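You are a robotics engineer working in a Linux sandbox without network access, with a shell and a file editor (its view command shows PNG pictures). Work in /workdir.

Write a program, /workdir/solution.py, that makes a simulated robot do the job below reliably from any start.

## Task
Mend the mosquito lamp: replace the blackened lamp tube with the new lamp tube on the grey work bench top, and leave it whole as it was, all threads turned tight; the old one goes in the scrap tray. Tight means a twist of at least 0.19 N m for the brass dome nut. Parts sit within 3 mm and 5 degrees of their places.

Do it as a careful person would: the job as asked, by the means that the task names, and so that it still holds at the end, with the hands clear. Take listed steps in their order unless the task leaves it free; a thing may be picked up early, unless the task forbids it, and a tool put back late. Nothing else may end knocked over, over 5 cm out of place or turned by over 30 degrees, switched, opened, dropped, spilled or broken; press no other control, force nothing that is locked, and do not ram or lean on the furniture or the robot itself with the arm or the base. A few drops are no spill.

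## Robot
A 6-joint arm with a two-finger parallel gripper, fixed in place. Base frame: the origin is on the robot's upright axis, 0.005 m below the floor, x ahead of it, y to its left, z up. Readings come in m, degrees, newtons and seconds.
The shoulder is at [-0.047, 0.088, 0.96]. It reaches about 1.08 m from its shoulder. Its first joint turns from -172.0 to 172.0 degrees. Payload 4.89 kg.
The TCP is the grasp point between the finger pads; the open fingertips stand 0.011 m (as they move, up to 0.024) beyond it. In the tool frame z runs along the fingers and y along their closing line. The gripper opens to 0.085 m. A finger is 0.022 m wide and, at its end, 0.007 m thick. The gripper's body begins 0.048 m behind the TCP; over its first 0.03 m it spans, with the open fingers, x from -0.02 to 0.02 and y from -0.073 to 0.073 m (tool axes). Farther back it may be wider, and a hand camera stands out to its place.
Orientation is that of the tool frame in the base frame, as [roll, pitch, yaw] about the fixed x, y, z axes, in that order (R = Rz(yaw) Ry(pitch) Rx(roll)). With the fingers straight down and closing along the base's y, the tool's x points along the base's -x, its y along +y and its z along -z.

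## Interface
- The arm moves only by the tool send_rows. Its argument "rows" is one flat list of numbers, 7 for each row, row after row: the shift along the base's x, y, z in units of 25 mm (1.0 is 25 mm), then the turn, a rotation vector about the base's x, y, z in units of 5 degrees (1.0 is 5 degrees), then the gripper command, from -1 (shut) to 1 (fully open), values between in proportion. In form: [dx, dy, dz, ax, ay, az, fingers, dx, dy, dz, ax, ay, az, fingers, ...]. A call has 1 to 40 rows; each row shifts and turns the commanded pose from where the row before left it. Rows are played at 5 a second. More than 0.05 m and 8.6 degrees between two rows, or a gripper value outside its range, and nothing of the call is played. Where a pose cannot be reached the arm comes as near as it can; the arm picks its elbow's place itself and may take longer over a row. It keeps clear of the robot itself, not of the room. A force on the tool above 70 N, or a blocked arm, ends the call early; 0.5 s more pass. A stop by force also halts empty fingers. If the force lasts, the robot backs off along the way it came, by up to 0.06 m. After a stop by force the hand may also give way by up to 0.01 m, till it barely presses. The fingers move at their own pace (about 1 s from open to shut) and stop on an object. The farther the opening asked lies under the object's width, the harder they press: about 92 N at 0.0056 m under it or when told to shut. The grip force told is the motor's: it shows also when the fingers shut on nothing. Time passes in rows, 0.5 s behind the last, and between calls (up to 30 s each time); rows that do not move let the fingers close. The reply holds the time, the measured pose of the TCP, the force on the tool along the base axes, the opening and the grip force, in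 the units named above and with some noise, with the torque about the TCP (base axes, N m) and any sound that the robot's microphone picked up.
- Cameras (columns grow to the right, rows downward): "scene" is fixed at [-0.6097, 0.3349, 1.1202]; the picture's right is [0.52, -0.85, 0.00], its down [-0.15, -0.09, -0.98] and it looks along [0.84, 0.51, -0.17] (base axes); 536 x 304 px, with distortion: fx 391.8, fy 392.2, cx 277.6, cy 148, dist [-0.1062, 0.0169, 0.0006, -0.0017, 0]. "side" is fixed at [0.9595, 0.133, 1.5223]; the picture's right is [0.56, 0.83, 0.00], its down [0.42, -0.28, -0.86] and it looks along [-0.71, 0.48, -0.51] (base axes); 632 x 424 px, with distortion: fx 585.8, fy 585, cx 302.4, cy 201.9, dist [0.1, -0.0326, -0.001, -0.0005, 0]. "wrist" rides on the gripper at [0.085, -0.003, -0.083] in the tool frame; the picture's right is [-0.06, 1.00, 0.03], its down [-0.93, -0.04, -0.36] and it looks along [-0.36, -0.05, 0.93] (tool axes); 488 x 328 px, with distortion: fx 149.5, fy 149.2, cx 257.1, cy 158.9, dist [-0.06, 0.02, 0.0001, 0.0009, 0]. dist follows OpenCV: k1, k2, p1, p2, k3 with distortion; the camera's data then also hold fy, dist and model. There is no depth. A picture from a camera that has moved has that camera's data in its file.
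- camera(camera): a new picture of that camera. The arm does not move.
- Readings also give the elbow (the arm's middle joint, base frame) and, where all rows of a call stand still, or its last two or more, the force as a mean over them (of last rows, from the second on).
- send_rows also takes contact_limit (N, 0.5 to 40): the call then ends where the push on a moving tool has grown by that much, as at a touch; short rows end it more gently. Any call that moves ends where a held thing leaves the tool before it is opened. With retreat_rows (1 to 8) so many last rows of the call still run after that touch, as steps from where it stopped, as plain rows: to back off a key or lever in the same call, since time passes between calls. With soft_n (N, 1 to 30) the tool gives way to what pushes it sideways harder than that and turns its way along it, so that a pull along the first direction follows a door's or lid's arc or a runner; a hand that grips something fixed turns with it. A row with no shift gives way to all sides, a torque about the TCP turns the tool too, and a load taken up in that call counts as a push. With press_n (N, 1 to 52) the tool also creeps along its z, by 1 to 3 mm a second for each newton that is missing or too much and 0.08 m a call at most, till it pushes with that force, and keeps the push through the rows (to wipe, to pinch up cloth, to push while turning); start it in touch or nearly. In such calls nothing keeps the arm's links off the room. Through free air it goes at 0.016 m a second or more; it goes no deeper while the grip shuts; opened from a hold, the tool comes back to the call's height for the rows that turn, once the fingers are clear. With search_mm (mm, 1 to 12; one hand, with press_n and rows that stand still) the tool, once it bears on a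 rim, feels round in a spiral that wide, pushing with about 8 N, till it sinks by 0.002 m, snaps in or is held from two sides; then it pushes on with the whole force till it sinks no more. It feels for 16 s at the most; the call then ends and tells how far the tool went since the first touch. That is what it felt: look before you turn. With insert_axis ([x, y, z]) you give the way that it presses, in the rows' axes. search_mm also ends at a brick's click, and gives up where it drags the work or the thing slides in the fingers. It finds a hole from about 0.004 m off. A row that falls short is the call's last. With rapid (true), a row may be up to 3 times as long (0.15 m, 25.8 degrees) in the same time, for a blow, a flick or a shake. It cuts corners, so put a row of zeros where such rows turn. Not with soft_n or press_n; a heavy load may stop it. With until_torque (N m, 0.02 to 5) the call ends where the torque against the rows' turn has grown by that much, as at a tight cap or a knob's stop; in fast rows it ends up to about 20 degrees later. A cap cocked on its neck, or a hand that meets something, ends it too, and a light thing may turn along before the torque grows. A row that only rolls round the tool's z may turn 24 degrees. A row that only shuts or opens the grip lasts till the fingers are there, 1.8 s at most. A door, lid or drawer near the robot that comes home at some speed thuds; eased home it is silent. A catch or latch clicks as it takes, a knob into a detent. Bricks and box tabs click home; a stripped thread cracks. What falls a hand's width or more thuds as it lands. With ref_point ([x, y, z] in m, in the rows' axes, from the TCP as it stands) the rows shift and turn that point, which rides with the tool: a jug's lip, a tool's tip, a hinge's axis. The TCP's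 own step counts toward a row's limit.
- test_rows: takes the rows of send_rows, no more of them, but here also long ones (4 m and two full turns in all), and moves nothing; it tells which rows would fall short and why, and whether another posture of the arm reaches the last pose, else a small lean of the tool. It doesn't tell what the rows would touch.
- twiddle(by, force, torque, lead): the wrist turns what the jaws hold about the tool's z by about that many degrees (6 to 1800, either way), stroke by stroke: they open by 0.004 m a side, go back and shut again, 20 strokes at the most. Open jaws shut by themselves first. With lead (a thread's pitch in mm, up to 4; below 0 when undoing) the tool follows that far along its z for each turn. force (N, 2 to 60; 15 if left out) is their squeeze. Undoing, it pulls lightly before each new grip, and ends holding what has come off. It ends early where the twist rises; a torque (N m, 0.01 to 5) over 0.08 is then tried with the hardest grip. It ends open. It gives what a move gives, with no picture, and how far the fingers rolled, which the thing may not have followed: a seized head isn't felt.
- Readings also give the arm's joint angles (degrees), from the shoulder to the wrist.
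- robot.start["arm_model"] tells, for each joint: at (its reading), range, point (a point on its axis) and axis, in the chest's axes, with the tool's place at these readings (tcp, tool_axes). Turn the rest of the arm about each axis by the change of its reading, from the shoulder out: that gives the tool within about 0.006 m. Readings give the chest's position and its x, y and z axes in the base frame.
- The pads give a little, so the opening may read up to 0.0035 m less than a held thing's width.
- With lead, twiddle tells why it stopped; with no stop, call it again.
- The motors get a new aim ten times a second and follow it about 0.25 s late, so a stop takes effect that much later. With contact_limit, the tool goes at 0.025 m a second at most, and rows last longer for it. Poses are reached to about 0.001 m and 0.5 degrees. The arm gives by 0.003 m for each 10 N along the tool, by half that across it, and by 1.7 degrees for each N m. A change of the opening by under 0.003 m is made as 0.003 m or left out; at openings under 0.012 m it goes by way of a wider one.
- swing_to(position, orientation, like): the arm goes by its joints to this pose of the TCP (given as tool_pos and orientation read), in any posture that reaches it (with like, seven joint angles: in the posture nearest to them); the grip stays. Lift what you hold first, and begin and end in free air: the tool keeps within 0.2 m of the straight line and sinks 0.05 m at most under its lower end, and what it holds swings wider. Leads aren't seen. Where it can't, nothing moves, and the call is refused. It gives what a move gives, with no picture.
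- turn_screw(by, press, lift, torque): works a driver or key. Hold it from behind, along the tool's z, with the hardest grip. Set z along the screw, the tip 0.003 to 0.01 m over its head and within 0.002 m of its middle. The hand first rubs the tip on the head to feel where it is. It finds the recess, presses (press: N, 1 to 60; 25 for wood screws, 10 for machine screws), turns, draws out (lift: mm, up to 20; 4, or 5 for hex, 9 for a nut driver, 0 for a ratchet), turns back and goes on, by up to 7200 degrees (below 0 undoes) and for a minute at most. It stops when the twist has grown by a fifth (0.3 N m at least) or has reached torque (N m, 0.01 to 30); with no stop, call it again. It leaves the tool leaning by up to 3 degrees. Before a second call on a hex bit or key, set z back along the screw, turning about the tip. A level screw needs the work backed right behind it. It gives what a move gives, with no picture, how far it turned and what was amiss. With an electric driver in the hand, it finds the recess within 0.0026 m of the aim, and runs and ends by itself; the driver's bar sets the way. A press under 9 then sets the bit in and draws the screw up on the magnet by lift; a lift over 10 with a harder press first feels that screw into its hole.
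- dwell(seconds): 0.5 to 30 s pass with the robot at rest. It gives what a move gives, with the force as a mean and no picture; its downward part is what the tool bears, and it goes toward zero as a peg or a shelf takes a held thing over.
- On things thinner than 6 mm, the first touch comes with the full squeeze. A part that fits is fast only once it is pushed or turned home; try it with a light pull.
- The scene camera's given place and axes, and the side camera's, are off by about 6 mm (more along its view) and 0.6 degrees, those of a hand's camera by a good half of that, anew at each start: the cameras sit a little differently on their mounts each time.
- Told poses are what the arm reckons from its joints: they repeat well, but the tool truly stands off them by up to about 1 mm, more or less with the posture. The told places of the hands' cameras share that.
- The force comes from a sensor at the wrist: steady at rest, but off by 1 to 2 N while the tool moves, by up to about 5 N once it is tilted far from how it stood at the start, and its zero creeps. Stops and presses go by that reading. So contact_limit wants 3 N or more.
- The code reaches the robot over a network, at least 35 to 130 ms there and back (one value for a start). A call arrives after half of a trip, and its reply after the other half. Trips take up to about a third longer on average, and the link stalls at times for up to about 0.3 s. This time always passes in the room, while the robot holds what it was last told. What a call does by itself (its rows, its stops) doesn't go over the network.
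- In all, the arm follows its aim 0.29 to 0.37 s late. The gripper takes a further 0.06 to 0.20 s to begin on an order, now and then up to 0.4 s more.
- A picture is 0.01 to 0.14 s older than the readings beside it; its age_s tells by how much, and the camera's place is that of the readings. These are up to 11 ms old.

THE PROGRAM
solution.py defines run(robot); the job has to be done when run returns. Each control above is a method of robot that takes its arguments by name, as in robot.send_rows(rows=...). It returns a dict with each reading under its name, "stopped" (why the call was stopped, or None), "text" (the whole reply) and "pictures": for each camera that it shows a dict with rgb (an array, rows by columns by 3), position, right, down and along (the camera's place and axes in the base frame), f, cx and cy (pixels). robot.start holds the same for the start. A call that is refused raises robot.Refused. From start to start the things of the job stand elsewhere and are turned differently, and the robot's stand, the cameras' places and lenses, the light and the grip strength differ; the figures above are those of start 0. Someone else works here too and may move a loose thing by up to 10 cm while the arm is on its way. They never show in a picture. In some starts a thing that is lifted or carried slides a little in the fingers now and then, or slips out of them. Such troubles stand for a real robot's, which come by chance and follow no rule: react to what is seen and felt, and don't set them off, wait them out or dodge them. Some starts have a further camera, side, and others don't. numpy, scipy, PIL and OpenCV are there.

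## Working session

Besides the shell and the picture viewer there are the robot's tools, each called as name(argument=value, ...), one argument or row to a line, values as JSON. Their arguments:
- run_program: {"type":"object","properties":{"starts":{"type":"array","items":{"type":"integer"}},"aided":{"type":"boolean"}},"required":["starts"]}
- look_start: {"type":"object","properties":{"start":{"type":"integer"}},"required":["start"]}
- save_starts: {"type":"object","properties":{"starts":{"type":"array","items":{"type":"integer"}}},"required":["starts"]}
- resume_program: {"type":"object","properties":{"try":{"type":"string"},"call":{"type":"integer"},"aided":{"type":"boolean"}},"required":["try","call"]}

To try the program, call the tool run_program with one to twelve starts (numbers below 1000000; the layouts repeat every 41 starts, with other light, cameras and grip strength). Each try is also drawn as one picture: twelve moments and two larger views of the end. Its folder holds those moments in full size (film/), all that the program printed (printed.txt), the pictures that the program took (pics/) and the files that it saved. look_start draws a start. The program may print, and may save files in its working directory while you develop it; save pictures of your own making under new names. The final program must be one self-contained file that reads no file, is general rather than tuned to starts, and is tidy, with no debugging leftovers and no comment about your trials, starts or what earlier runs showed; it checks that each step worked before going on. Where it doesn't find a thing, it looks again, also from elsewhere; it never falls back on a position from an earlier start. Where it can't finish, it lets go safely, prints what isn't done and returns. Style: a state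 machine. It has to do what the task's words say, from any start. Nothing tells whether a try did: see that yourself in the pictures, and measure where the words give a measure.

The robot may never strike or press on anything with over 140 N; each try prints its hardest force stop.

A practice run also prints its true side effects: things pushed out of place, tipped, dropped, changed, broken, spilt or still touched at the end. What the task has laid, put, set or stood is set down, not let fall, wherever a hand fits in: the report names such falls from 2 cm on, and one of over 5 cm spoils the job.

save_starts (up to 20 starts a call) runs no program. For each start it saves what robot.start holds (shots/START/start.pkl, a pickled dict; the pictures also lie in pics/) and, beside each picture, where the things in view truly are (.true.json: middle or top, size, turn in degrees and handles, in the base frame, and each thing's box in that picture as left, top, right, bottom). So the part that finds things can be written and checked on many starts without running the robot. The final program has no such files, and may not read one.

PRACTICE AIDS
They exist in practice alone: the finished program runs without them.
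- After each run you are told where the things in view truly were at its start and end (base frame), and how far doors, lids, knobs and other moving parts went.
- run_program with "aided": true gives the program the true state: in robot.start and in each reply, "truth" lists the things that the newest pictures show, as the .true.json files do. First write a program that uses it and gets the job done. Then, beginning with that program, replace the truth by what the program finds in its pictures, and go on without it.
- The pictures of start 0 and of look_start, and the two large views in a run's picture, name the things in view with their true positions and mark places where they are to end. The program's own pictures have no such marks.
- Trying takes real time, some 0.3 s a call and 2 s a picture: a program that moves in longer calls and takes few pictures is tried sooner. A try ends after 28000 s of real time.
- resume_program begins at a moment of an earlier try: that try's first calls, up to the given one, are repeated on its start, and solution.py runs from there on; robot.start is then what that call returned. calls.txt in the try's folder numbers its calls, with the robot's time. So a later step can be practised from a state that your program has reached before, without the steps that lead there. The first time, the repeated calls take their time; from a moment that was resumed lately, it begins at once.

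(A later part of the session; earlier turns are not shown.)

```bash
cd /workdir && cat src/e_view.py src/f_fit.py src/g_search.py
```

```text
# ---------------------------------------------------------------- pictures

def sample(image, pixels):
    """Values of an image at pixel positions of any shape."""
    spots = np.asarray(pixels, np.float32).reshape(-1, 2)
    padded = np.resize(spots, (len(spots) // 1024 + 1, 1024, 2))
    values = cv2.remap(image, padded, None, cv2.INTER_LINEAR, borderMode=cv2.BORDER_REPLICATE)
    return values.reshape((-1,) + image.shape[2:])[:len(spots)].reshape(pixels.shape[:-1] + image.shape[2:])


def ramp(values, low, high):
    return np.clip((values - low) / (high - low), 0, 1).astype(np.float32)


def blur(image, sigma):
    return cv2.GaussianBlur(image, (0, 0), sigma)


@dataclass
class Calibration:
    """What is learnt about the hand camera: how it sits off its told place, and how it shows grey."""
    mount: np.ndarray = field(default_factory=lambda: np.zeros(6))
    grey: np.ndarray = field(default_factory=lambda: np.ones(3))


class View:
    """A picture of the hand camera."""

    def __init__(self, picture, tool, gap, calibration):
        self.rgb = picture["rgb"].astype(np.float32)
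        axes = np.column_stack([picture["right"], picture["down"], picture["along"]])
        self.told = Pose(np.array(picture["position"]), Rotation.from_matrix(axes).as_matrix())
        self.focal = np.array([picture["f"], picture.get("fy", picture["f"])])
        self.centre = np.array([picture["cx"], picture["cy"]])
        self.distortion = picture.get("dist", np.zeros(5))
        self.calibration = calibration
        self.hand = Thing("hand", gripper(round(gap, 3)), pose=tool)
        self.clear = self._clear_of_hand()

    @property
    def camera(self):
        mount = self.calibration.mount
        return self.told @ Pose(mount[:3], turn(mount[3:]))

    def pixels(self, points):
        local = self.camera.inverse().apply(points)
        x, y = np.moveaxis(local[..., :2] / np.maximum(local[..., 2:], 1e-3), -1, 0)
        k1, k2, p1, p2, k3 = self.distortion
        r2 = np.minimum(x * x + y * y, 3.5)
        gain = 1 + r2 * (k1 + r2 * (k2 + r2 * k3)) + 2 * np.clip(p1 * y + p2 * x, -0.02, 0.02)
        return np.stack([x * gain + p2 * r2, y * gain + p1 * r2], axis=-1) * self.focal + self.centre

    def _clear_of_hand(self):
        clear = np.zeros(self.rgb.shape[:2], np.float32)
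        clear[1:-1, 1:-1] = 1
        for solid in self.hand.solids:
            outline = cv2.convexHull(self.pixels(self.hand.to_world(solid.corners)).round().astype(np.int32))
            cv2.fillConvexPoly(clear, outline, 0)
        return cv2.erode(clear, np.ones((7, 7)))

    def shows(self, pixels):
        return sample(self.clear, pixels) > 0.99

    def tints(self, sigma):
        """Redness and blueness against the bench's grey, and the brightness."""
        rgb = blur(self.rgb, sigma) / self.calibration.grey.astype(np.float32) + 12
        return np.log(rgb[..., 0] / rgb[..., 1]), np.log(rgb[..., 2] / rgb[..., 1]), rgb.mean(axis=2)

    def roughness(self):
        shade = np.log(self.rgb.mean(axis=2) + 40)
        return blur(np.abs(blur(shade, 0.9) - blur(shade, 1.8)), 1.0)

    def colour(self, name):
        """How much each pixel looks like a colour, from 0 to 1."""
        red, blue, bright = self.tints(0.8)
        hue, depth = np.degrees(np.arctan2(blue, red)), np.hypot(red, blue)
        if name.endswith("violet"):
            unclipped = ramp(self.rgb[..., 1], 252, 240)
            like = ramp(blue, 0.035, 0.08) * ramp(depth, 0.4, 0.28) * ramp(red, -0.1, -0.04) * unclipped
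        elif name.endswith("green"):
            like = ramp(abs(wrap(hue + 135)), 35, 22) * ramp(depth, 0.035, 0.09)
        elif name == "brass":
            like = ramp(abs(wrap(hue + 65)), 40, 25) * ramp(depth, 0.08, 0.18) * ramp(depth, 1.1, 0.8)
        else:
            like = ramp(abs(wrap(hue + 15)), 35, 25) * ramp(red, 0.22, 0.45)
        return np.maximum(like, ramp(bright, 65, 40)) if name.startswith("black") else like

    def bare(self):
        """The pixels that show the bare bench top."""
        red, blue, bright = self.tints(1.2)
        clipped = blur(self.rgb, 1.2).max(axis=2) > 245
        off = np.hypot(red, 0.6 * (blue + 0.02 * ramp(bright, 180, 80)))
        plain = (off < 0.04 + 0.04 * clipped) & (self.roughness() < 0.008) & (bright > 30) & (self.clear > 0)
        labels, count = ndimage.label(ndimage.binary_opening(plain, iterations=2))
        areas = np.bincount(labels.ravel())
        greys = np.bincount(labels[off < 0.018], minlength=count + 1)
        keep = (areas > 150) & (greys > 0.3 * areas) & (np.arange(count + 1) > 0)
        return ndimage.binary_dilation(keep[labels], iterations=2).astype(np.float32)


def bench_grey(views, spots):
    """The commonest colour of the smooth, bright places among some spots at about bench height."""
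    found = []
    for view in views:
        pixels = view.pixels(spots)
        rgb = sample(blur(view.rgb, 1.5), pixels)
        smooth = view.shows(pixels) & (sample(view.roughness(), pixels) < 0.005)
        found.append(rgb[smooth & (rgb.min(axis=1) > 90) & (rgb.max(axis=1) < 248)])
    shades = np.vstack(found + [np.ones((1, 3))])
    shades = shades[::len(shades) // 1500 + 1]
    shades /= shades.mean(axis=1, keepdims=True)
    alike = np.linalg.norm(shades[:, None] - shades, axis=2) < 0.012
    return shades[alike[np.argmax(alike.sum(axis=1))]].mean(axis=0)


# ---------------------------------------------------------------- fitting outlines to pictures

def hidden(points, view, things):
    """Which of the points a view can't show because of the things."""
    eye = view.camera.p
    points = points + 0.003 * unit(eye - points)
    return np.any([np.zeros(len(points), bool)] + [thing.hides(eye, points, 0.001) for thing in things], axis=0)


class Edges:
    """A thing's edges that a view should show, each matched to the picture's nearest clear edge."""

    def __init__(self, thing, view, others, search):
        eye = view.camera.p
        points, steps, weight = map(np.concatenate, zip(*(solid.edges(thing.to_own(eye)) for solid in thing.solids)))
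        world = thing.to_world(points)
        pixels = view.pixels(world)
        keep = view.shows(pixels) & ~thing.hides(eye, world, -0.0002) & ~hidden(world, view, others)
        self.view, self.points, pixels = view, points[keep], pixels[keep]
        along = view.pixels(thing.to_world(self.points + steps[keep])) - pixels
        self.length = weight[keep] * np.minimum(np.linalg.norm(along, axis=1), 6)
        along = unit(along)
        self.normal = along[:, ::-1] * (1, -1)

        offsets = np.arange(-search - 1.5, search + 1.6, 0.5)
        line = pixels[:, None] + offsets[:, None] * self.normal[:, None]
        profile = np.mean([sample(view.rgb, line + k * along[:, None]) for k in (-1, 0, 1)], axis=0)
        slope = (profile[:, 2:] - profile[:, :-2]) / (profile.mean(axis=1, keepdims=True) + 60)
        shade = slope.mean(axis=2, keepdims=True)
        strength = np.sqrt(shade[..., 0] ** 2 + 3 * np.sum((slope - shade) ** 2, axis=2))
        strength = ndimage.convolve1d(strength, [0.25, 0.5, 0.25], axis=1, mode="nearest")
        before, here, after = strength[:, :-2], strength[:, 1:-1], strength[:, 2:]
        shift = offsets[2:-2] + 0.25 * (after - before) / np.maximum(2 * here - before - after, 1e-6)
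        clarity = (here > before) * (here >= after) * here ** 2 / (here ** 2 + 0.04 ** 2)
        best = np.arange(len(pixels)), np.argmax(clarity * here ** 0.3 * np.exp(-(shift / search) ** 2), axis=1)
        self.shift, self.clarity = np.clip(shift[best], -search, search), clarity[best]
        self.target = np.sum(pixels * self.normal, axis=1) + self.shift

    def misses(self, thing):
        return self.target - np.sum(self.view.pixels(thing.to_world(self.points)) * self.normal, axis=1)


def agreement(thing, views, others=()):
    """The share of a thing's edges that the pictures bear out."""
    found = [Edges(thing, view, others, 2.0) for view in views]
    borne = sum(np.sum(e.length * e.clarity * np.exp(-(e.shift / 1.2) ** 2)) for e in found)
    return float(borne / (20 + sum(e.length.sum() for e in found)))


def likeness(thing, views, others=()):
    """The share of a thing's face in the pictures that has its colour."""
    inner = thing.to_world(np.vstack([0.25 * solid.middle + 0.75 * solid.points for solid in thing.solids]))
    values = []
    for view in views:
        pixels = view.pixels(inner)
        shown = view.shows(pixels) & ~hidden(inner, view, others)
        values += list(sample(view.colour(thing.colour), pixels)[shown])
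    return float(np.sum(values) / (len(values) + 5))


def leeway(shift=0.01, lift=0.0, tilt=0.0, yaw=20.0, size=0.0, stretch=0.0):
    """How far each of a thing's nine figures may be off before a fit."""
    return np.array([shift, shift, lift, tilt, tilt, yaw, size, stretch, stretch])


def fit(thing, views, doubt, others=(), searches=(6, 4, 3, 2, 2), frame=None, calibrate=False):
    """A copy of the thing, moved along and about a frame's axes onto its edges in the pictures.

    With calibrate, the camera's mount is corrected at the same time."""
    calibration, frame = views[0].calibration, frame or upright(thing.middle, 0)
    doubt = np.concatenate([doubt, np.repeat([0.004, 0.5], 3) * calibrate])
    state = np.concatenate([np.zeros(9), calibration.mount])
    free = np.flatnonzero(doubt)

    def place(values):
        calibration.mount = values[9:].copy()
        return replace(thing, pose=thing.pose.turned(frame.R @ values[3:6], frame.p).shifted(frame.R @ values[:3]),
                       size=thing.size * (1 + values[6] + np.array([values[7], values[8], 0.0])))

    def misses(values, found):
        placed = place(values)
        return np.concatenate([edges.misses(placed) for edges in found])

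    for search in searches:
        found = [Edges(place(state), view, others, search) for view in views]
        trust = np.concatenate([edges.length * edges.clarity for edges in found]) / search ** 2
        miss = misses(state, found)
        slopes = np.column_stack([(miss - misses(state + 0.01 * np.diag(doubt)[k], found)) / 0.01 for k in free])
        step = np.zeros(len(free))
        for softness in (1.0, 0.6, 0.4, 0.3):
            weight = trust / (1 + ((miss - slopes @ step) / (softness * search)) ** 2) ** 2
            step = np.linalg.solve(slopes.T * weight @ slopes + np.eye(len(free)),
                                   slopes.T * weight @ miss - state[free] / doubt[free])
        state[free] += step * doubt[free]
    return place(state)


CREDIBLE = 0.42


def credit(thing, views, others=()):
    """How well the pictures bear a thing out by its edges and its colour, from 0 to 1."""
    return agreement(thing, views, others) * min(1.0, 0.5 + 2 * likeness(thing, views, others))


def best_fit(starts, views, doubt, others=(), searches=(6, 4, 3, 2, 2)):
    """The most credible fit from several starts and from places beside it, with its credit."""
    score, found = 0.0, None
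    for _ in range(4):
        fits = [fit(start, views, doubt, others, searches) for start in starts]
        scores = [credit(fitted, views, others) for fitted in fits]
        if max(scores, default=0) < score + 0.01:
            break
        score, found = max(scores), fits[np.argmax(scores)]
        hop = 0.2 * span(np.ptp(found.corners, axis=0)) / np.sqrt(2)
        start = starts[np.argmax(scores)]
        starts = [start.at(found.pose.shifted(hop * heading(found.pose.yaw + angle)).at_height(start.pose.p[2]))
                  for angle in (0, 90, 180, 270)]
    return score, found


# ---------------------------------------------------------------- searching the bench

def lattice(centre, radius, height, step):
    """A block of points that stands on a spot, as an array of shape (nx, ny, nz, 3)."""
    across = np.arange(-round(radius / step), round(radius / step) + 1) * step
    return centre + np.stack(np.meshgrid(across, across, np.arange(0, height + step / 2, step), indexing="ij"), axis=-1)


def peaks(scores, apart):
    """The cells where a map of scores is highest within its neighbourhood, the best first."""
    cells = np.argwhere((scores == ndimage.maximum_filter(scores, apart)) & (scores > 0.05))
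    return sorted(map(tuple, cells), key=lambda cell: -scores[cell])


def resting(thing, spot, yaw, roll=(0, 0, 0)):
    """A copy of the thing that rests on a spot, upright or rolled onto another side."""
    rolled = replace(thing, pose=Pose(np.zeros(3), turn(yaw * UP) @ turn(roll)))
    return replace(thing, pose=rolled.pose.shifted(spot - flat(rolled.middle) - rolled.corners[:, 2].min() * UP))


def guesses(thing, views, centre, radius, rolls=((0, 0, 0),), others=(), count=4):
    """The likeliest places of a thing near a spot on the bench, judged by its colour in all views."""
    corners = np.vstack([resting(thing, np.zeros(3), 0, roll).corners for roll in rolls])
    extent, height = np.hypot(*corners.T[:2]).max() + 0.02, corners[:, 2].max()
    step = 0.008 if extent > 0.075 else 0.004
    points = lattice(centre, radius + extent, height, step)
    votes, voters = np.zeros(points.shape[:3], np.float32), np.full(points.shape[:3], 0.5, np.float32)
    for view in views:
        pixels = view.pixels(points)
        shown = view.shows(pixels)
        votes += shown * sample(view.colour(thing.colour), pixels)
        voters += shown
    votes = (votes / voters) ** 2
    for other in others:
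        likely = votes > 0.05
        votes[likely] *= other.distance(points[likely]) > 0.004

    offsets = lattice(np.zeros(3), extent, height, step)
    rim, width = len(offsets) // 2, len(points) - len(offsets) + 1

    def mean_vote(chosen):
        cells = np.random.default_rng(0).permutation(np.argwhere(chosen.reshape(offsets.shape[:3])))[:150]
        return sum(votes[i:i + width, j:j + width, k] for i, j, k in cells) / len(cells)

    ways = [(yaw, roll) for roll in rolls for yaw in range(0, 360 if any(roll) else 180, 15)]
    scores = []
    for way in ways:
        distance = resting(thing, np.zeros(3), *way).distance(offsets.reshape(-1, 3))
        scores.append(mean_vote(distance < step / 4) - mean_vote((distance > 0.007) & (distance < 0.018)))
    best, way = np.max(scores, axis=0), np.argmax(scores, axis=0)
    return [resting(thing, points[i + rim, j + rim, 0], *ways[way[i, j]]) for i, j in peaks(best, 7)[:count]]


def lamp_poses(views, centre, radius, count=3):
    """The likeliest poses of the whole lamp: a light nut amid a green roof over a dark body, in every view."""
    spots, patch = (lattice(middle, half, 0, 0.005)[:, :, 0] for middle, half in ((centre, radius), (0 * UP, 0.07)))

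    def share(plan, yaw, x, half):
        inside = np.all(abs(patch @ turn(yaw * UP) - (x, 0, 0))[..., :2] < half, axis=2)
        return np.maximum(cv2.filter2D(plan, -1, inside / inside.sum()), 0)

    yaws, scores = range(0, 180, 15), 0
    for view in views:
        dark = view.colour("black or green")
        body, roof, nut = (sample(0.6 + (image - 0.6) * view.clear, view.pixels(spots + z * UP))
                           for image, z in ((dark, BASE_TOP), (view.colour("green"), ROOF_SEAT + PLATE[1]),
                                            (1 - dark, NUT_SEAT + NUT_HEIGHT / 2)))
        shares = [[share(body, yaw, 0, (0.055, 0.035)), share(nut, yaw, 0, 0.008),
                   share(roof, yaw, 0.036, (0.012, 0.018)), share(roof, yaw, -0.036, (0.012, 0.018))] for yaw in yaws]
        scores = scores + np.log((np.array(shares) + 0.2) / 0.8).sum(axis=1)
    return [upright(spots[cell], yaws[np.argmax(scores[:, cell[0], cell[1]])])
            for cell in peaks(np.exp(scores.max(axis=0)), 9)[:count]]


def convex_cover(mask):
    cover = np.zeros(mask.shape, np.uint8)
    cv2.fillConvexPoly(cover, cv2.convexHull(np.argwhere(mask)[:, ::-1].astype(np.int32)), 1)
    return cover > 0


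class Bench:
    """A map of the bench: where its top is bare, and how high the clutter on it may reach."""

    STEP = 0.008

    def __init__(self, views, centre, known):
        points = lattice(centre, 0.52, 0.264, self.STEP)
        self.spots = points[:, :, 0]
        masks = [view.bare() for view in views]
        votes = sum(sample(mask, view.pixels(self.spots)) for view, mask in zip(views, masks))
        voters = sum(self._shown(view, known) for view in views)
        labels, _ = ndimage.label(ndimage.binary_opening((votes > 1.5) & (votes > 0.45 * voters), np.ones((3, 3))))
        self.bare = np.isin(labels, labels[self.distance(centre) < 0.14]) & (labels > 0)
        if not self.bare.any():
            raise Trouble("the bench top is not to be seen")
        self.top = convex_cover(self.bare)

        free = sum(self._seen_through(points, view, mask) for view, mask in zip(views, masks))
        behind = self._near_bare(self.spots - 0.25 * unit(flat(centre))) > 0.5
        suspect = ndimage.binary_erosion(convex_cover(self.bare | behind), iterations=3)
        suspect &= ~ndimage.binary_dilation(self.covered(known), iterations=2)
        taken = np.logical_and.accumulate(free < 0.7, axis=2) & suspect[..., None]
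        self.clutter = points[taken & ~ndimage.binary_erosion(taken)]

    def _cells(self, points):
        return (points - self.spots[0, 0])[..., 1::-1] / self.STEP

    def _shown(self, view, things):
        unseen = hidden(self.spots.reshape(-1, 3), view, things).reshape(self.spots.shape[:2])
        return view.shows(view.pixels(self.spots)) & ~unseen

    def _near_bare(self, points):
        return sample(np.pad(ndimage.binary_dilation(self.bare), 1).astype(np.float32), self._cells(points) + 1)

    def _seen_through(self, points, view, mask):
        """Which of the points a view has looked through at the bare top."""
        eye = view.camera.p
        ends = eye + (points - eye) * (eye[2] - self.spots[0, 0, 2]) / np.maximum(eye[2] - points[..., 2:], 0.001)
        return sample(mask, view.pixels(points)) * self._near_bare(ends)

    def distance(self, point):
        return np.linalg.norm((self.spots - point)[..., :2], axis=2)

    def depth(self, mask):
        """How far each spot lies within an area."""
        return (ndimage.distance_transform_edt(np.pad(mask, 1))[1:-1, 1:-1] - 0.5).astype(np.float32) * self.STEP

    def covered(self, things):
        cover = np.zeros(self.spots.shape[:2], np.uint8)
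        for thing in things:
            cv2.fillConvexPoly(cover, cv2.convexHull(self._cells(thing.corners).round().astype(np.int32)), 1)
        return cover > 0

    def margins(self, thing, others):
        """For each yaw, how much bare top there would be all round a thing that stood on each spot."""
        half = np.ptp(thing.at(upright(0 * UP, 0)).corners, axis=0) / 2 + self.STEP / 3
        room, patch = self.depth(self.bare & ~self.covered(others)), lattice(0 * UP, 0.08, 0, self.STEP)[:, :, 0]
        return {yaw: cv2.erode(room, np.all(abs(patch @ turn(yaw * UP)) < half, axis=2).astype(np.uint8))
                for yaw in range(0, 180, 15)}

    def rule_out(self, thing):
        self.bare &= ~self.covered([thing])

    def looks_taken(self, thing, view, hiding):
        """Whether a new view shows something coloured in a thing's place."""
        place = self.covered([thing]) & ndimage.binary_erosion(self._shown(view, hiding), iterations=2)
        colours = sample(blur(view.rgb, 1.2), view.pixels(self.spots))[place] / view.calibration.grey
        return np.sum(np.ptp(colours, axis=1) > 20) > 3


def sootiness(view, base, socket):
    """By how much (as a logarithm) the glass of the tube in a socket is darker low down than in its middle."""
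    def brightness(low, high):
        spots = [socket + (0, y, z) for y in either(0.0065) for z in np.linspace(low, high, 6)]
        return np.log(np.median(sample(view.rgb, view.pixels(base.to_world(spots)))) + 15)
    return brightness(0.052, 0.066) - brightness(0.026, 0.038)
```

```bash
cd /workdir && cat src/h_scene.py src/i_hand.py
```

```text
# ---------------------------------------------------------------- keeping track of the things

BENCH_HEIGHT = 0.74     # where the search for the bench top begins
HEADROOM = 0.195        # over the bench top, clear of the whole lamp
OVERVIEW = 0.32         # over the bench top, clear of the leaflet


class Scene:
    """Where the things are, and the looking that keeps this up to date."""

    def __init__(self, arm):
        self.arm = arm
        self.calibration = Calibration()
        self.base = Thing("lamp base", BASE, "green")
        self.cage = Thing("cage", CAGE, "black or green")
        self.roof = Thing("roof", ROOF, "green")
        self.nut = Thing("dome nut", NUT, "brass")
        self.new_tube = Thing("new tube", TUBE, "violet")
        self.old_tube = Thing("blackened tube", TUBE, "black or violet")
        self.sound_tube = Thing("sound tube", TUBE, "violet")
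        self.tray = Thing("scrap tray", TRAY, "red")
        self.parts = [self.base, self.cage, self.roof, self.nut, self.new_tube, self.old_tube, self.sound_tube]
        self.seats = {self.base: 0 * UP, self.cage: BASE_TOP * UP, self.roof: ROOF_SEAT * UP, self.nut: NUT_SEAT * UP}
        self.mounted = set(self.seats)
        self.level = BENCH_HEIGHT
        self.bench = None

    @property
    def scale(self):
        return self.base.size[0]

    @property
    def lamp(self):
        """The base and all that is mounted on it, as one thing."""
        solids = [Solid(solid.corners + self.seats[part])
                  for part in self.parts if part in self.mounted for solid in part.solids]
        return replace(self.base, name="lamp", solids=solids)

    def seat(self, part):
        return Pose(self.base.to_world(self.seats[part]), self.base.pose.R)

    def place_lamp(self, pose, size=None):
        self.base.pose = pose
        for part in self.parts:
            part.size = part.size if size is None else size
        for part in self.mounted:
            part.pose = self.seat(part)

    def others(self, *but):
        return [thing for thing in self.parts + [self.tray] if thing.pose is not None and thing not in but]

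    def under(self, position):
        return flat(position) + self.level * UP

    def look(self):
        picture = self.arm.robot.camera(camera="wrist")["pictures"]["wrist"]
        return View(picture, self.arm.pose, self.arm.gap, self.calibration)

    def look_from(self, spot, height, turned=0.0, back=0.0):
        """A view with the empty hand over a spot, or some way back from it toward the camera's side."""
        arm = self.arm
        yaw = arm.facing_out(spot) + turned
        pose = arm.reach.pulled_in(downward(self.under(spot) + height * UP + back * heading(yaw), yaw))
        top = max(pose.p[2], arm.aim.p[2])
        arm.opening = arm.FULL_GAP
        if arm.move(arm.aim.at_height(top), pose.at_height(top), pose, rest=2):
            raise Trouble("the arm was stopped on its way to a look")
        return self.look()

    def close_views(self, spot, turns, back=0.0):
        turns = sorted(turns, reverse=self.arm.reach.posture(self.arm.pose)[1] < 0)
        return [self.look_from(spot, HEADROOM + 0.012, turned, back) for turned in turns]

    def wide_views(self, spot, spread):
        out = unit(flat(spot - self.arm.reach.shoulder))
        steps = ((-0.6, 0), (-0.5, 1), (0.6, 1), (0.7, 0), (0.6, -1), (-0.5, -1))
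        return [self.look_from(spot + spread * (ahead * out + aside * np.cross(UP, out)), OVERVIEW)
                for ahead, aside in steps]

    def subject(self, thing):
        """A thing as it is looked for, and the things that may hide it; the base is sought with all that is on it."""
        return (self.lamp, self.others(*self.mounted)) if thing is self.base else (thing, self.others(thing))

    def likeliest_lamp(self, views, spot):
        lamp = replace(self.lamp, size=np.ones(3))
        starts = [lamp.at(pose @ upright(0 * UP, yaw)) for pose in lamp_poses(views, spot, 0.6) for yaw in (0, 90)]
        return best_fit(starts, views, leeway(lift=0.015, size=0.03), searches=(10, 8, 6, 4, 3, 2))[1]

    def recognise(self, thing, views, spot, radius):
        """The thing as the views show it within a radius of a spot, or None."""
        shape, others = self.subject(thing)
        starts = guesses(shape, views, self.under(spot), radius, others=others, count=3)
        if thing.pose is not None:
            starts.append(shape)
        if thing.solids is TUBE:
            starts = [start.at(start.pose.turned(yaw * UP, start.middle)) for start in starts for yaw in (0, 60, 120)]
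        if thing in self.seats and thing is not self.base:
            starts.append(shape.at(self.seat(thing)))
        doubt = leeway(stretch=0.08 * (thing is self.tray), yaw=20.0 * (thing is not self.nut))
        score, found = best_fit(starts, views, doubt, others)
        return found if score > CREDIBLE else None

    def adopt(self, thing, found):
        """Takes over a sighting. The things look the same when turned half round, so the nearer way round is kept."""
        pose = found.pose
        if thing.pose is not None and pose.R[:, 0] @ thing.pose.R[:, 0] < 0:
            pose = pose @ upright(0 * UP, 180)
        if thing is self.base:
            unmoved = span(pose.p - thing.pose.p) < 0.002
            self.place_lamp(Pose(thing.pose.p, pose.R) if unmoved else pose)
            return
        thing.pose, thing.size = pose, found.size
        self.mounted.discard(thing)
        if thing in self.seats and np.linalg.norm(pose.p - self.seat(thing).p) < 0.004:
            self.mounted.add(thing)

    def open_sides(self, thing):
        """Two turns of the wrist at which the other things hide a thing least."""
        shape, others = self.subject(thing)

        def unseen(turned):
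            eye = self.under(shape.middle) + 0.085 * heading(self.arm.facing_out(shape.middle) + turned) + 0.29 * UP
            return sum(other.hides(eye, shape.corners, 0.005).mean() for other in others)
        return min(((middle - 50, middle + 50) for middle in (0, -45, 45, -90, 90)),
                   key=lambda turns: round(sum(map(unseen, turns)), 1))

    def locate(self, thing):
        """Looks at a thing from close by; if it isn't where it was, searches ever more widely for it."""
        spot, spreads = thing.middle, [0.1, 0.22]
        for _ in range(5):
            found = self.recognise(thing, self.close_views(spot, self.open_sides(thing)), spot, 0.13)
            if found and span(found.middle - spot) < 0.03:
                self.adopt(thing, found)
                return
            while not found and spreads:
                spread = spreads.pop(0)
                found = self.recognise(thing, self.wide_views(spot, spread), spot, 1.8 * spread)
            if not found:
                break
            self.adopt(thing, found)
            spot = thing.middle
        raise Trouble(f"the {thing.name} is not to be found")

    def confirm(self, thing, view, within=0.005):
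        """Checks in a view that a thing is where it is believed to be, and gives its pose as seen there."""
        shape, others = self.subject(thing)
        doubt = leeway(shift=0.005, yaw=10.0 * (thing is not self.nut))
        found = fit(shape, [view], doubt / 3, others, searches=(3, 2, 2))
        score, rival = best_fit([found], [view], doubt, others)
        if score > credit(found, [view], others) + 0.08:
            found = rival
        if span(found.middle - shape.middle) > within or credit(found, [view], others) < 0.8 * CREDIBLE:
            raise Trouble(f"the {shape.name} is not where it was")
        return found.pose

    def tray_cover(self):
        """The share of the tray's floor that is covered, as seen from two sides."""
        floor = self.tray.to_world(lattice(0.01 * UP, 0.05, 0, 0.002) * (1, 0.6, 1))
        views = self.close_views(self.tray.middle, self.open_sides(self.tray))
        return np.mean(np.max([sample(view.tints(0.8)[0], view.pixels(floor)) for view in views], axis=0) < 0.2)

    def clearance(self, pose, opening, *but):
        """The least distance from the hand at a pose to the things around it."""
        hand = Thing("hand", gripper(round(opening, 3)) + WRIST_AND_CAMERA, pose=pose)
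        points = np.vstack([self.bench.clutter] + [thing.outline for thing in self.others(*but)])
        points = points[np.linalg.norm(points - pose.apply(-0.1 * UP), axis=1) < 0.22]
        return hand.distance(points).min(initial=1.0) if hand.corners[:, 2].min() > self.level else -1.0

    def comfort(self, pose, opening, *but):
        """A mark for a hand pose: room around the hand counts most, then a wrist in mid range."""
        return min(self.clearance(pose, opening, *but), 0.03) - 0.00005 * abs(self.arm.reach.posture(pose)[1])

    def free_places(self, thing, others):
        """Marked poses for standing a thing on the bench, the best first.

        A good one has room all round, is near the lamp, and is away from the bench's edge and from the tray."""
        bench, reach = self.bench, self.arm.reach
        spare = reach.radius(self.level + 0.14) - bench.distance(reach.shoulder)
        crowding = np.maximum(0.08 + np.ptp(thing.corners[:, 2]) - bench.distance(self.tray.pose.p), 0)
        appeal = (0.2 * np.minimum(bench.depth(bench.top), 0.11) + 0.3 * np.minimum(spare, 0.04)
                  - 0.06 * bench.distance(self.base.pose.p) - 0.2 * crowding)
        places = []
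        for yaw, margin in bench.margins(thing, others).items():
            marks = (appeal + np.minimum(margin, 0.03) + 0.2) * (margin > 0.004) * (spare > 0)
            places += [(marks[cell], upright(bench.spots[cell], yaw)) for cell in peaks(marks, 7)[:3]]
        return sorted(places, key=lambda place: -place[0])

    def prospects(self, newcomer, *but):
        """A mark for the room that a newcomer on the bench leaves for the big parts that are still to come off."""
        total, others = 0.0, self.others(*but) + [newcomer]
        for part in (self.roof, self.cage):
            if part in self.mounted and self.new_tube not in self.mounted:
                for mark, pose in self.free_places(part, others)[:1]:
                    total, others = total + mark, others + [part.at(pose)]
        return total


# ---------------------------------------------------------------- handling

SQUEEZE = 0.004         # how far the opening is set under a held thing's width
LEEWAY = 0.016          # how far the opening is set over the width of a thing to be taken
PAD_MIDDLE = 0.009      # from the fingertips to the middle of the grip
FEELING = {"step": 0.001, "contact_limit": 3}
WARY = {"step": 0.005, "contact_limit": 6}


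class Probing:
    """Chooses where to try a seat next, as (x, y, yaw) off its believed place, given where it was missed."""

    def __init__(self, play):
        self.play = np.array(play)
        spread = np.repeat([[0.0007, 0.0007, 1.2], [0.0018, 0.0018, 3.0]], (600, 200), axis=0)
        self.places = np.random.default_rng(0).normal(0, spread)
        self.odds = np.ones(len(self.places))

    def fits(self, tries):
        return np.all(abs(tries[..., None, :] - self.places) < self.play, axis=-1)

    def missed(self, place, narrowly):
        self.odds[self.fits(place)] *= 0.15
        if narrowly:
            self.odds[np.linalg.norm((self.places - place)[:, :2], axis=1) > 0.0013] *= 0.05

    def next(self):
        fits = self.fits(self.places)
        near = fits[np.argmax(fits @ self.odds)]
        return np.average(self.places[near], axis=0, weights=self.odds[near]) * (self.odds.min() < 1)


def best(options, complaint):
    """The choice with the highest mark among (mark, choice) pairs."""
    if not options:
        raise Trouble(complaint)
    return max(options, key=lambda option: option[0])[1]


def grip_pose(thing, grip, yaw, pitch=0.0):
    pads = downward(thing.to_world((grip.tips + PAD_MIDDLE) * UP), thing.pose.yaw + yaw, pitch)
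    return pads.shifted((PAD_MIDDLE - fingertip(grip.width)) * pads.R[:, 2])


class Hand:
    """Takes things, carries them and puts them down."""

    def __init__(self, arm, scene):
        self.arm, self.scene = arm, scene
        self.held = None
        self.hold = None

    def tool_for(self, pose):
        """The tool pose that puts the held thing at a pose."""
        return pose @ self.hold.inverse()

    def _holding(self, thing, pose):
        self.held, self.hold = thing, self.arm.pose.inverse() @ pose
        self.arm.pivot = self.hold.p
        thing.pose = pose

    def check_grip(self):
        if self.held:
            self.held.pose = self.arm.pose @ self.hold
            if self.arm.squeeze < 3:
                raise Trouble(f"the {self.held.name} slipped out")

    def move(self, *goals, **options):
        """A move that is to meet nothing."""
        stopped = self.arm.move(*goals, **options)
        self.check_grip()
        if stopped:
            raise Trouble("the hand met something on its way")

    def touch(self, depth):
        """Feels downward. Returns whether something was met."""
        stopped = self.arm.nudge(-depth * UP, **FEELING)
        self.check_grip()
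        return bool(stopped)

    def raised(self, pose, height=HEADROOM):
        """The pose, raised till the fingers and what they hold are at least so high over the bench."""
        low = pose.apply(fingertip(self.arm.opening) * UP)[2]
        if self.held:
            low = min(low, self.held.at(pose @ self.hold).corners[:, 2].min())
        return pose.shifted(max(0.0, self.scene.level + height - low) * UP)

    def go_over(self, pose):
        self.move(self.raised(self.arm.aim), self.raised(pose), step=0.02 if self.held else 0.03, rest=2)

    def grips(self, thing, grip, pitches=(0,), goals=()):
        """Marked tool poses for taking a thing such that, if goals are given, it can be put at one of them."""
        allows = self.arm.reach.allows
        poses = [(pitch, grip_pose(thing, grip, yaw, pitch)) for yaw in grip.yaws for pitch in pitches]
        return [(self.scene.comfort(pose, grip.width + LEEWAY, thing) - 0.0003 * abs(pitch), (grip, pose))
                for pitch, pose in poses
                if allows(pose) and (not goals or any(allows(goal @ thing.pose.inverse() @ pose) for goal in goals))]

    def close_on(self, thing, width):
        """Shuts the fingers on a thing, which thereby comes to lie midway between them."""
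        self.arm.fingers(width - SQUEEZE)
        if self.arm.squeeze < 6 or abs(self.arm.gap - width) > 0.003:
            raise Trouble(f"the fingers did not find the {thing.name}")
        across = unit(flat(self.arm.pose.R[:, 1]))
        pads = self.arm.pose.apply((fingertip(width) - PAD_MIDDLE) * UP)
        return thing.pose.shifted(across * (across @ (pads - thing.pose.p)))

    def take(self, thing, grips):
        arm, scene = self.arm, self.scene
        grip, pose = best(grips, f"the {thing.name} is out of reach")
        width = grip.width * scene.scale
        arm.opening = width + LEEWAY
        self.go_over(pose)
        self.move(self.raised(pose, thing.corners[:, 2].max() - scene.level + 0.02), rest=1, **WARY)
        view = scene.look()
        if thing in scene.mounted:
            scene.confirm(scene.base, view)
        else:
            seen = scene.confirm(thing, view, within=0.007)
            seen = seen.turned(np.clip(wrap(thing.pose.yaw - seen.yaw) / 2, -1, 1) * UP, seen.p)
            pose, thing.pose = seen @ thing.pose.inverse() @ pose, seen
            self.move(pose.at_height(arm.aim.p[2]))
        self.move(pose, step=0.002, contact_limit=4)
        arm.settle(pose)
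        pose = self.close_on(thing, width)
        if thing.solids is not TUBE:
            arm.fingers(width - 2 * SQUEEZE)
        if not self.lift(thing, pose, pull=8):
            raise Trouble(f"the {thing.name} does not come free")

    def lift(self, thing, pose, pull):
        """Lifts the gripped thing unless that takes more than a given pull. Returns whether it came free."""
        arm, start = self.arm, self.arm.aim
        hold = arm.pose.inverse() @ pose
        if (arm.nudge(0.008 * UP, step=0.001, contact_limit=pull) or arm.force[2] < -pull
                or arm.nudge(0.027 * UP, step=0.003, contact_limit=pull)):
            arm.move(start, step=0.002)
            return False
        self.scene.mounted.discard(thing)
        self._holding(thing, arm.pose @ hold)
        self.check_grip()
        return True

    def study(self):
        """Looks at the held thing, and takes it into account if it has slid in the fingers."""
        view, thing = self.scene.look(), self.held
        others = self.scene.others(thing)
        pads = self.arm.pose @ upright((fingertip(self.arm.gap) - PAD_MIDDLE) * UP, 0)
        spin = 25.0 * (thing.solids is TUBE)
        steady = fit(thing, [view], np.array([0.001, 0, 0.001, 0, 0.2, spin, 0, 0, 0]), others, (3, 2, 2, 2), pads)
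        doubt = np.array([0.0015, 0.0003, 0.006, 0.5, 8.0, spin, 0, 0, 0])
        fits = [fit(thing.at(thing.pose.shifted(-sag * UP)), [view], doubt, others, (8, 6, 4, 3, 2, 2), pads)
                for sag in np.arange(0, 0.04, 0.006)]
        slid = max(fits, key=lambda found: agreement(found, [view], others))
        if (np.linalg.norm(slid.pose.p - thing.pose.p) > 0.004
                and agreement(slid, [view], others) > agreement(steady, [view], others) + 0.1):
            self._holding(thing, slid.pose)
        else:
            self._holding(thing, thing.pose @ upright(0 * UP, (thing.pose.inverse() @ steady.pose).yaw))
        return view

    def let_go(self):
        """Opens the fingers and draws the hand up."""
        arm = self.arm
        self.held, arm.pivot = None, np.zeros(3)
        if arm.force[2] > 2:
            arm.nudge(arm.GIVE[2] * (arm.force[2] - 1) * UP)
        arm.fingers(arm.gap + LEEWAY)
        back = arm.aim.shifted(-0.035 * arm.aim.R[:, 2])
        arm.move(back, self.raised(back), step=0.015, rest=2)

    def put_down_anyhow(self):
        """Lowers what is held till something bears it, and lets go."""
        if self.held and self.arm.squeeze > 3:
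            self.arm.nudge(-(self.arm.pose.p[2] - self.scene.level) * UP, step=0.002, contact_limit=3)
        self.let_go()

    def parking_place(self):
        arm, scene, thing = self.arm, self.scene, self.held
        options = []
        for mark, pose in scene.free_places(thing, scene.others(thing)):
            mark += scene.prospects(thing.at(pose), thing)
            for goal in (pose, pose @ upright(0 * UP, 180)):
                if arm.reach.allows(self.tool_for(goal)):
                    options.append((mark + scene.comfort(self.tool_for(goal), arm.gap + LEEWAY, thing), goal))
        return best(options, f"there is no room for the {thing.name}")

    def set_down(self):
        """Stands the held thing on a free place of the bench."""
        scene, thing, goal = self.scene, self.held, self.parking_place()
        self.go_over(self.tool_for(goal))
        if scene.bench.looks_taken(thing.at(goal), self.study(), scene.others()):
            scene.bench.rule_out(thing.at(goal))
            raise Trouble(f"something stands where the {thing.name} was to go")
        self.move(self.tool_for(goal).shifted(0.02 * UP), **WARY)
        met = self.touch(0.035)
        if thing.pose.p[2] > scene.level + 0.004:
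            self.study()
        if not met or thing.pose.p[2] > scene.level + 0.007:
            scene.bench.rule_out(thing)
            raise Trouble(f"the {thing.name} did not come to rest on the bench")
        thing.pose = upright(scene.under(thing.pose.p), thing.pose.yaw)
        self.let_go()
        thing.pose = scene.confirm(thing, scene.look(), within=0.007)

    def mount(self, goals, seating):
        """Lowers the held part into its seat, feeling round for it where the part doesn't go in."""
        arm, scene, part = self.arm, self.scene, self.held
        goal = best([(mark, goal) for mark, goal in goals if arm.reach.allows(self.tool_for(goal))],
                    f"the seat of the {part.name} is out of reach")
        self.go_over(self.tool_for(goal))
        scene.confirm(scene.base, self.study())
        self.move(self.tool_for(goal).shifted((seating.depth + 0.015) * UP), rest=1, **WARY)
        probing, hover, entered = Probing(seating.play), seating.depth + 0.003, False
        for attempt in range(18):
            if attempt % 3 == 0 and not entered:
                self.study()
            x, y, yaw = probing.next()
            arm.settle(self.tool_for(goal @ upright((x, y, hover), yaw)))
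            met = self.touch(hover + 0.008)
            miss = goal.inverse() @ part.pose
            if met and miss.p[2] < seating.home:
                break
            entered = met and miss.p[2] < seating.depth - 0.004
            probing.missed(np.array([*miss.p[:2], miss.yaw]), narrowly=entered)
            hover = (miss.p[2] if entered else seating.depth) + 0.003
            self.move(arm.aim.shifted(max(0.003, hover - miss.p[2]) * UP), step=0.005)
        else:
            raise Trouble(f"the {part.name} did not go into its seat")
        part.pose = goal
        scene.mounted.add(part)
        self.let_go()
        scene.confirm(part, scene.look())

    def laying_path(self, along, side):
        """Tool poses that tip the held tube over its foot into the tray while it swivels between the pads."""
        tray, scale = self.scene.tray, self.scene.scale
        floor = tray.pose.p + TRAY_FLOOR * UP
        pads = (fingertip(self.arm.gap) - PAD_MIDDLE) * UP
        lever, half = self.hold.inverse().apply(pads)[2], TUBE_LENGTH * scale / 2
        path = []
        for tilt in np.arange(25.0, 91.0, 2.5):
            edge = floor + np.interp(tilt, (25, 50, 72), (0.015 - half, 0.018 - half, -half)) * along
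            axis = np.sin(np.radians(tilt)) * along + np.cos(np.radians(tilt)) * UP
            spot = edge + lever * axis + FOOT_HALF[0] * np.cross(axis, np.cross(UP, along))
            pose = downward(spot, bearing(side * along), -side * np.interp(tilt, (25, 70), (25, 0)))
            if spot[2] > floor[2] + PAD_MIDDLE + 0.003:
                path.append(pose.shifted(-pose.R @ pads))
        return path

    def lay_in_tray(self):
        arm, scene, tube = self.arm, self.scene, self.held
        pads = (fingertip(arm.gap) - PAD_MIDDLE) * UP
        options = []
        for along in (scene.tray.pose.R[:, 0], -scene.tray.pose.R[:, 0]):
            for side in (1, -1):
                path = self.laying_path(along, side)
                slack, roll = np.transpose([arm.reach.posture(pose) for pose in path])
                if abs(roll).max() < arm.reach.roll_limit - 20:
                    room = min(scene.comfort(pose, arm.gap, tube, scene.tray) for pose in path[::4] + path[-1:])
                    options.append((room + min(slack.min() - 0.02, 0), (along, side)))
        along, side = best(options, "the scrap tray is out of reach")
        self.go_over(self.laying_path(along, side)[0])
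        scene.tray.pose = scene.confirm(scene.tray, self.study(), within=0.015)
        path = self.laying_path(along, side)
        self.move(path[0].shifted(0.015 * UP), **WARY)
        if not self.touch(0.03) or arm.pose.p[2] > path[0].p[2] + 0.012:
            raise Trouble("the blackened tube did not reach the floor of the tray")
        self.hold = self.hold.shifted((arm.pose.p[2] - path[0].p[2]) / -path[0].R[2, 2] * UP)
        arm.pivot = pads
        arm.move(*self.laying_path(along, side), contact_limit=20)
        tube.pose = resting(tube, scene.tray.pose.p + TRAY_FLOOR * UP, bearing(along), (0, 90, 0)).pose
        self.let_go()
```

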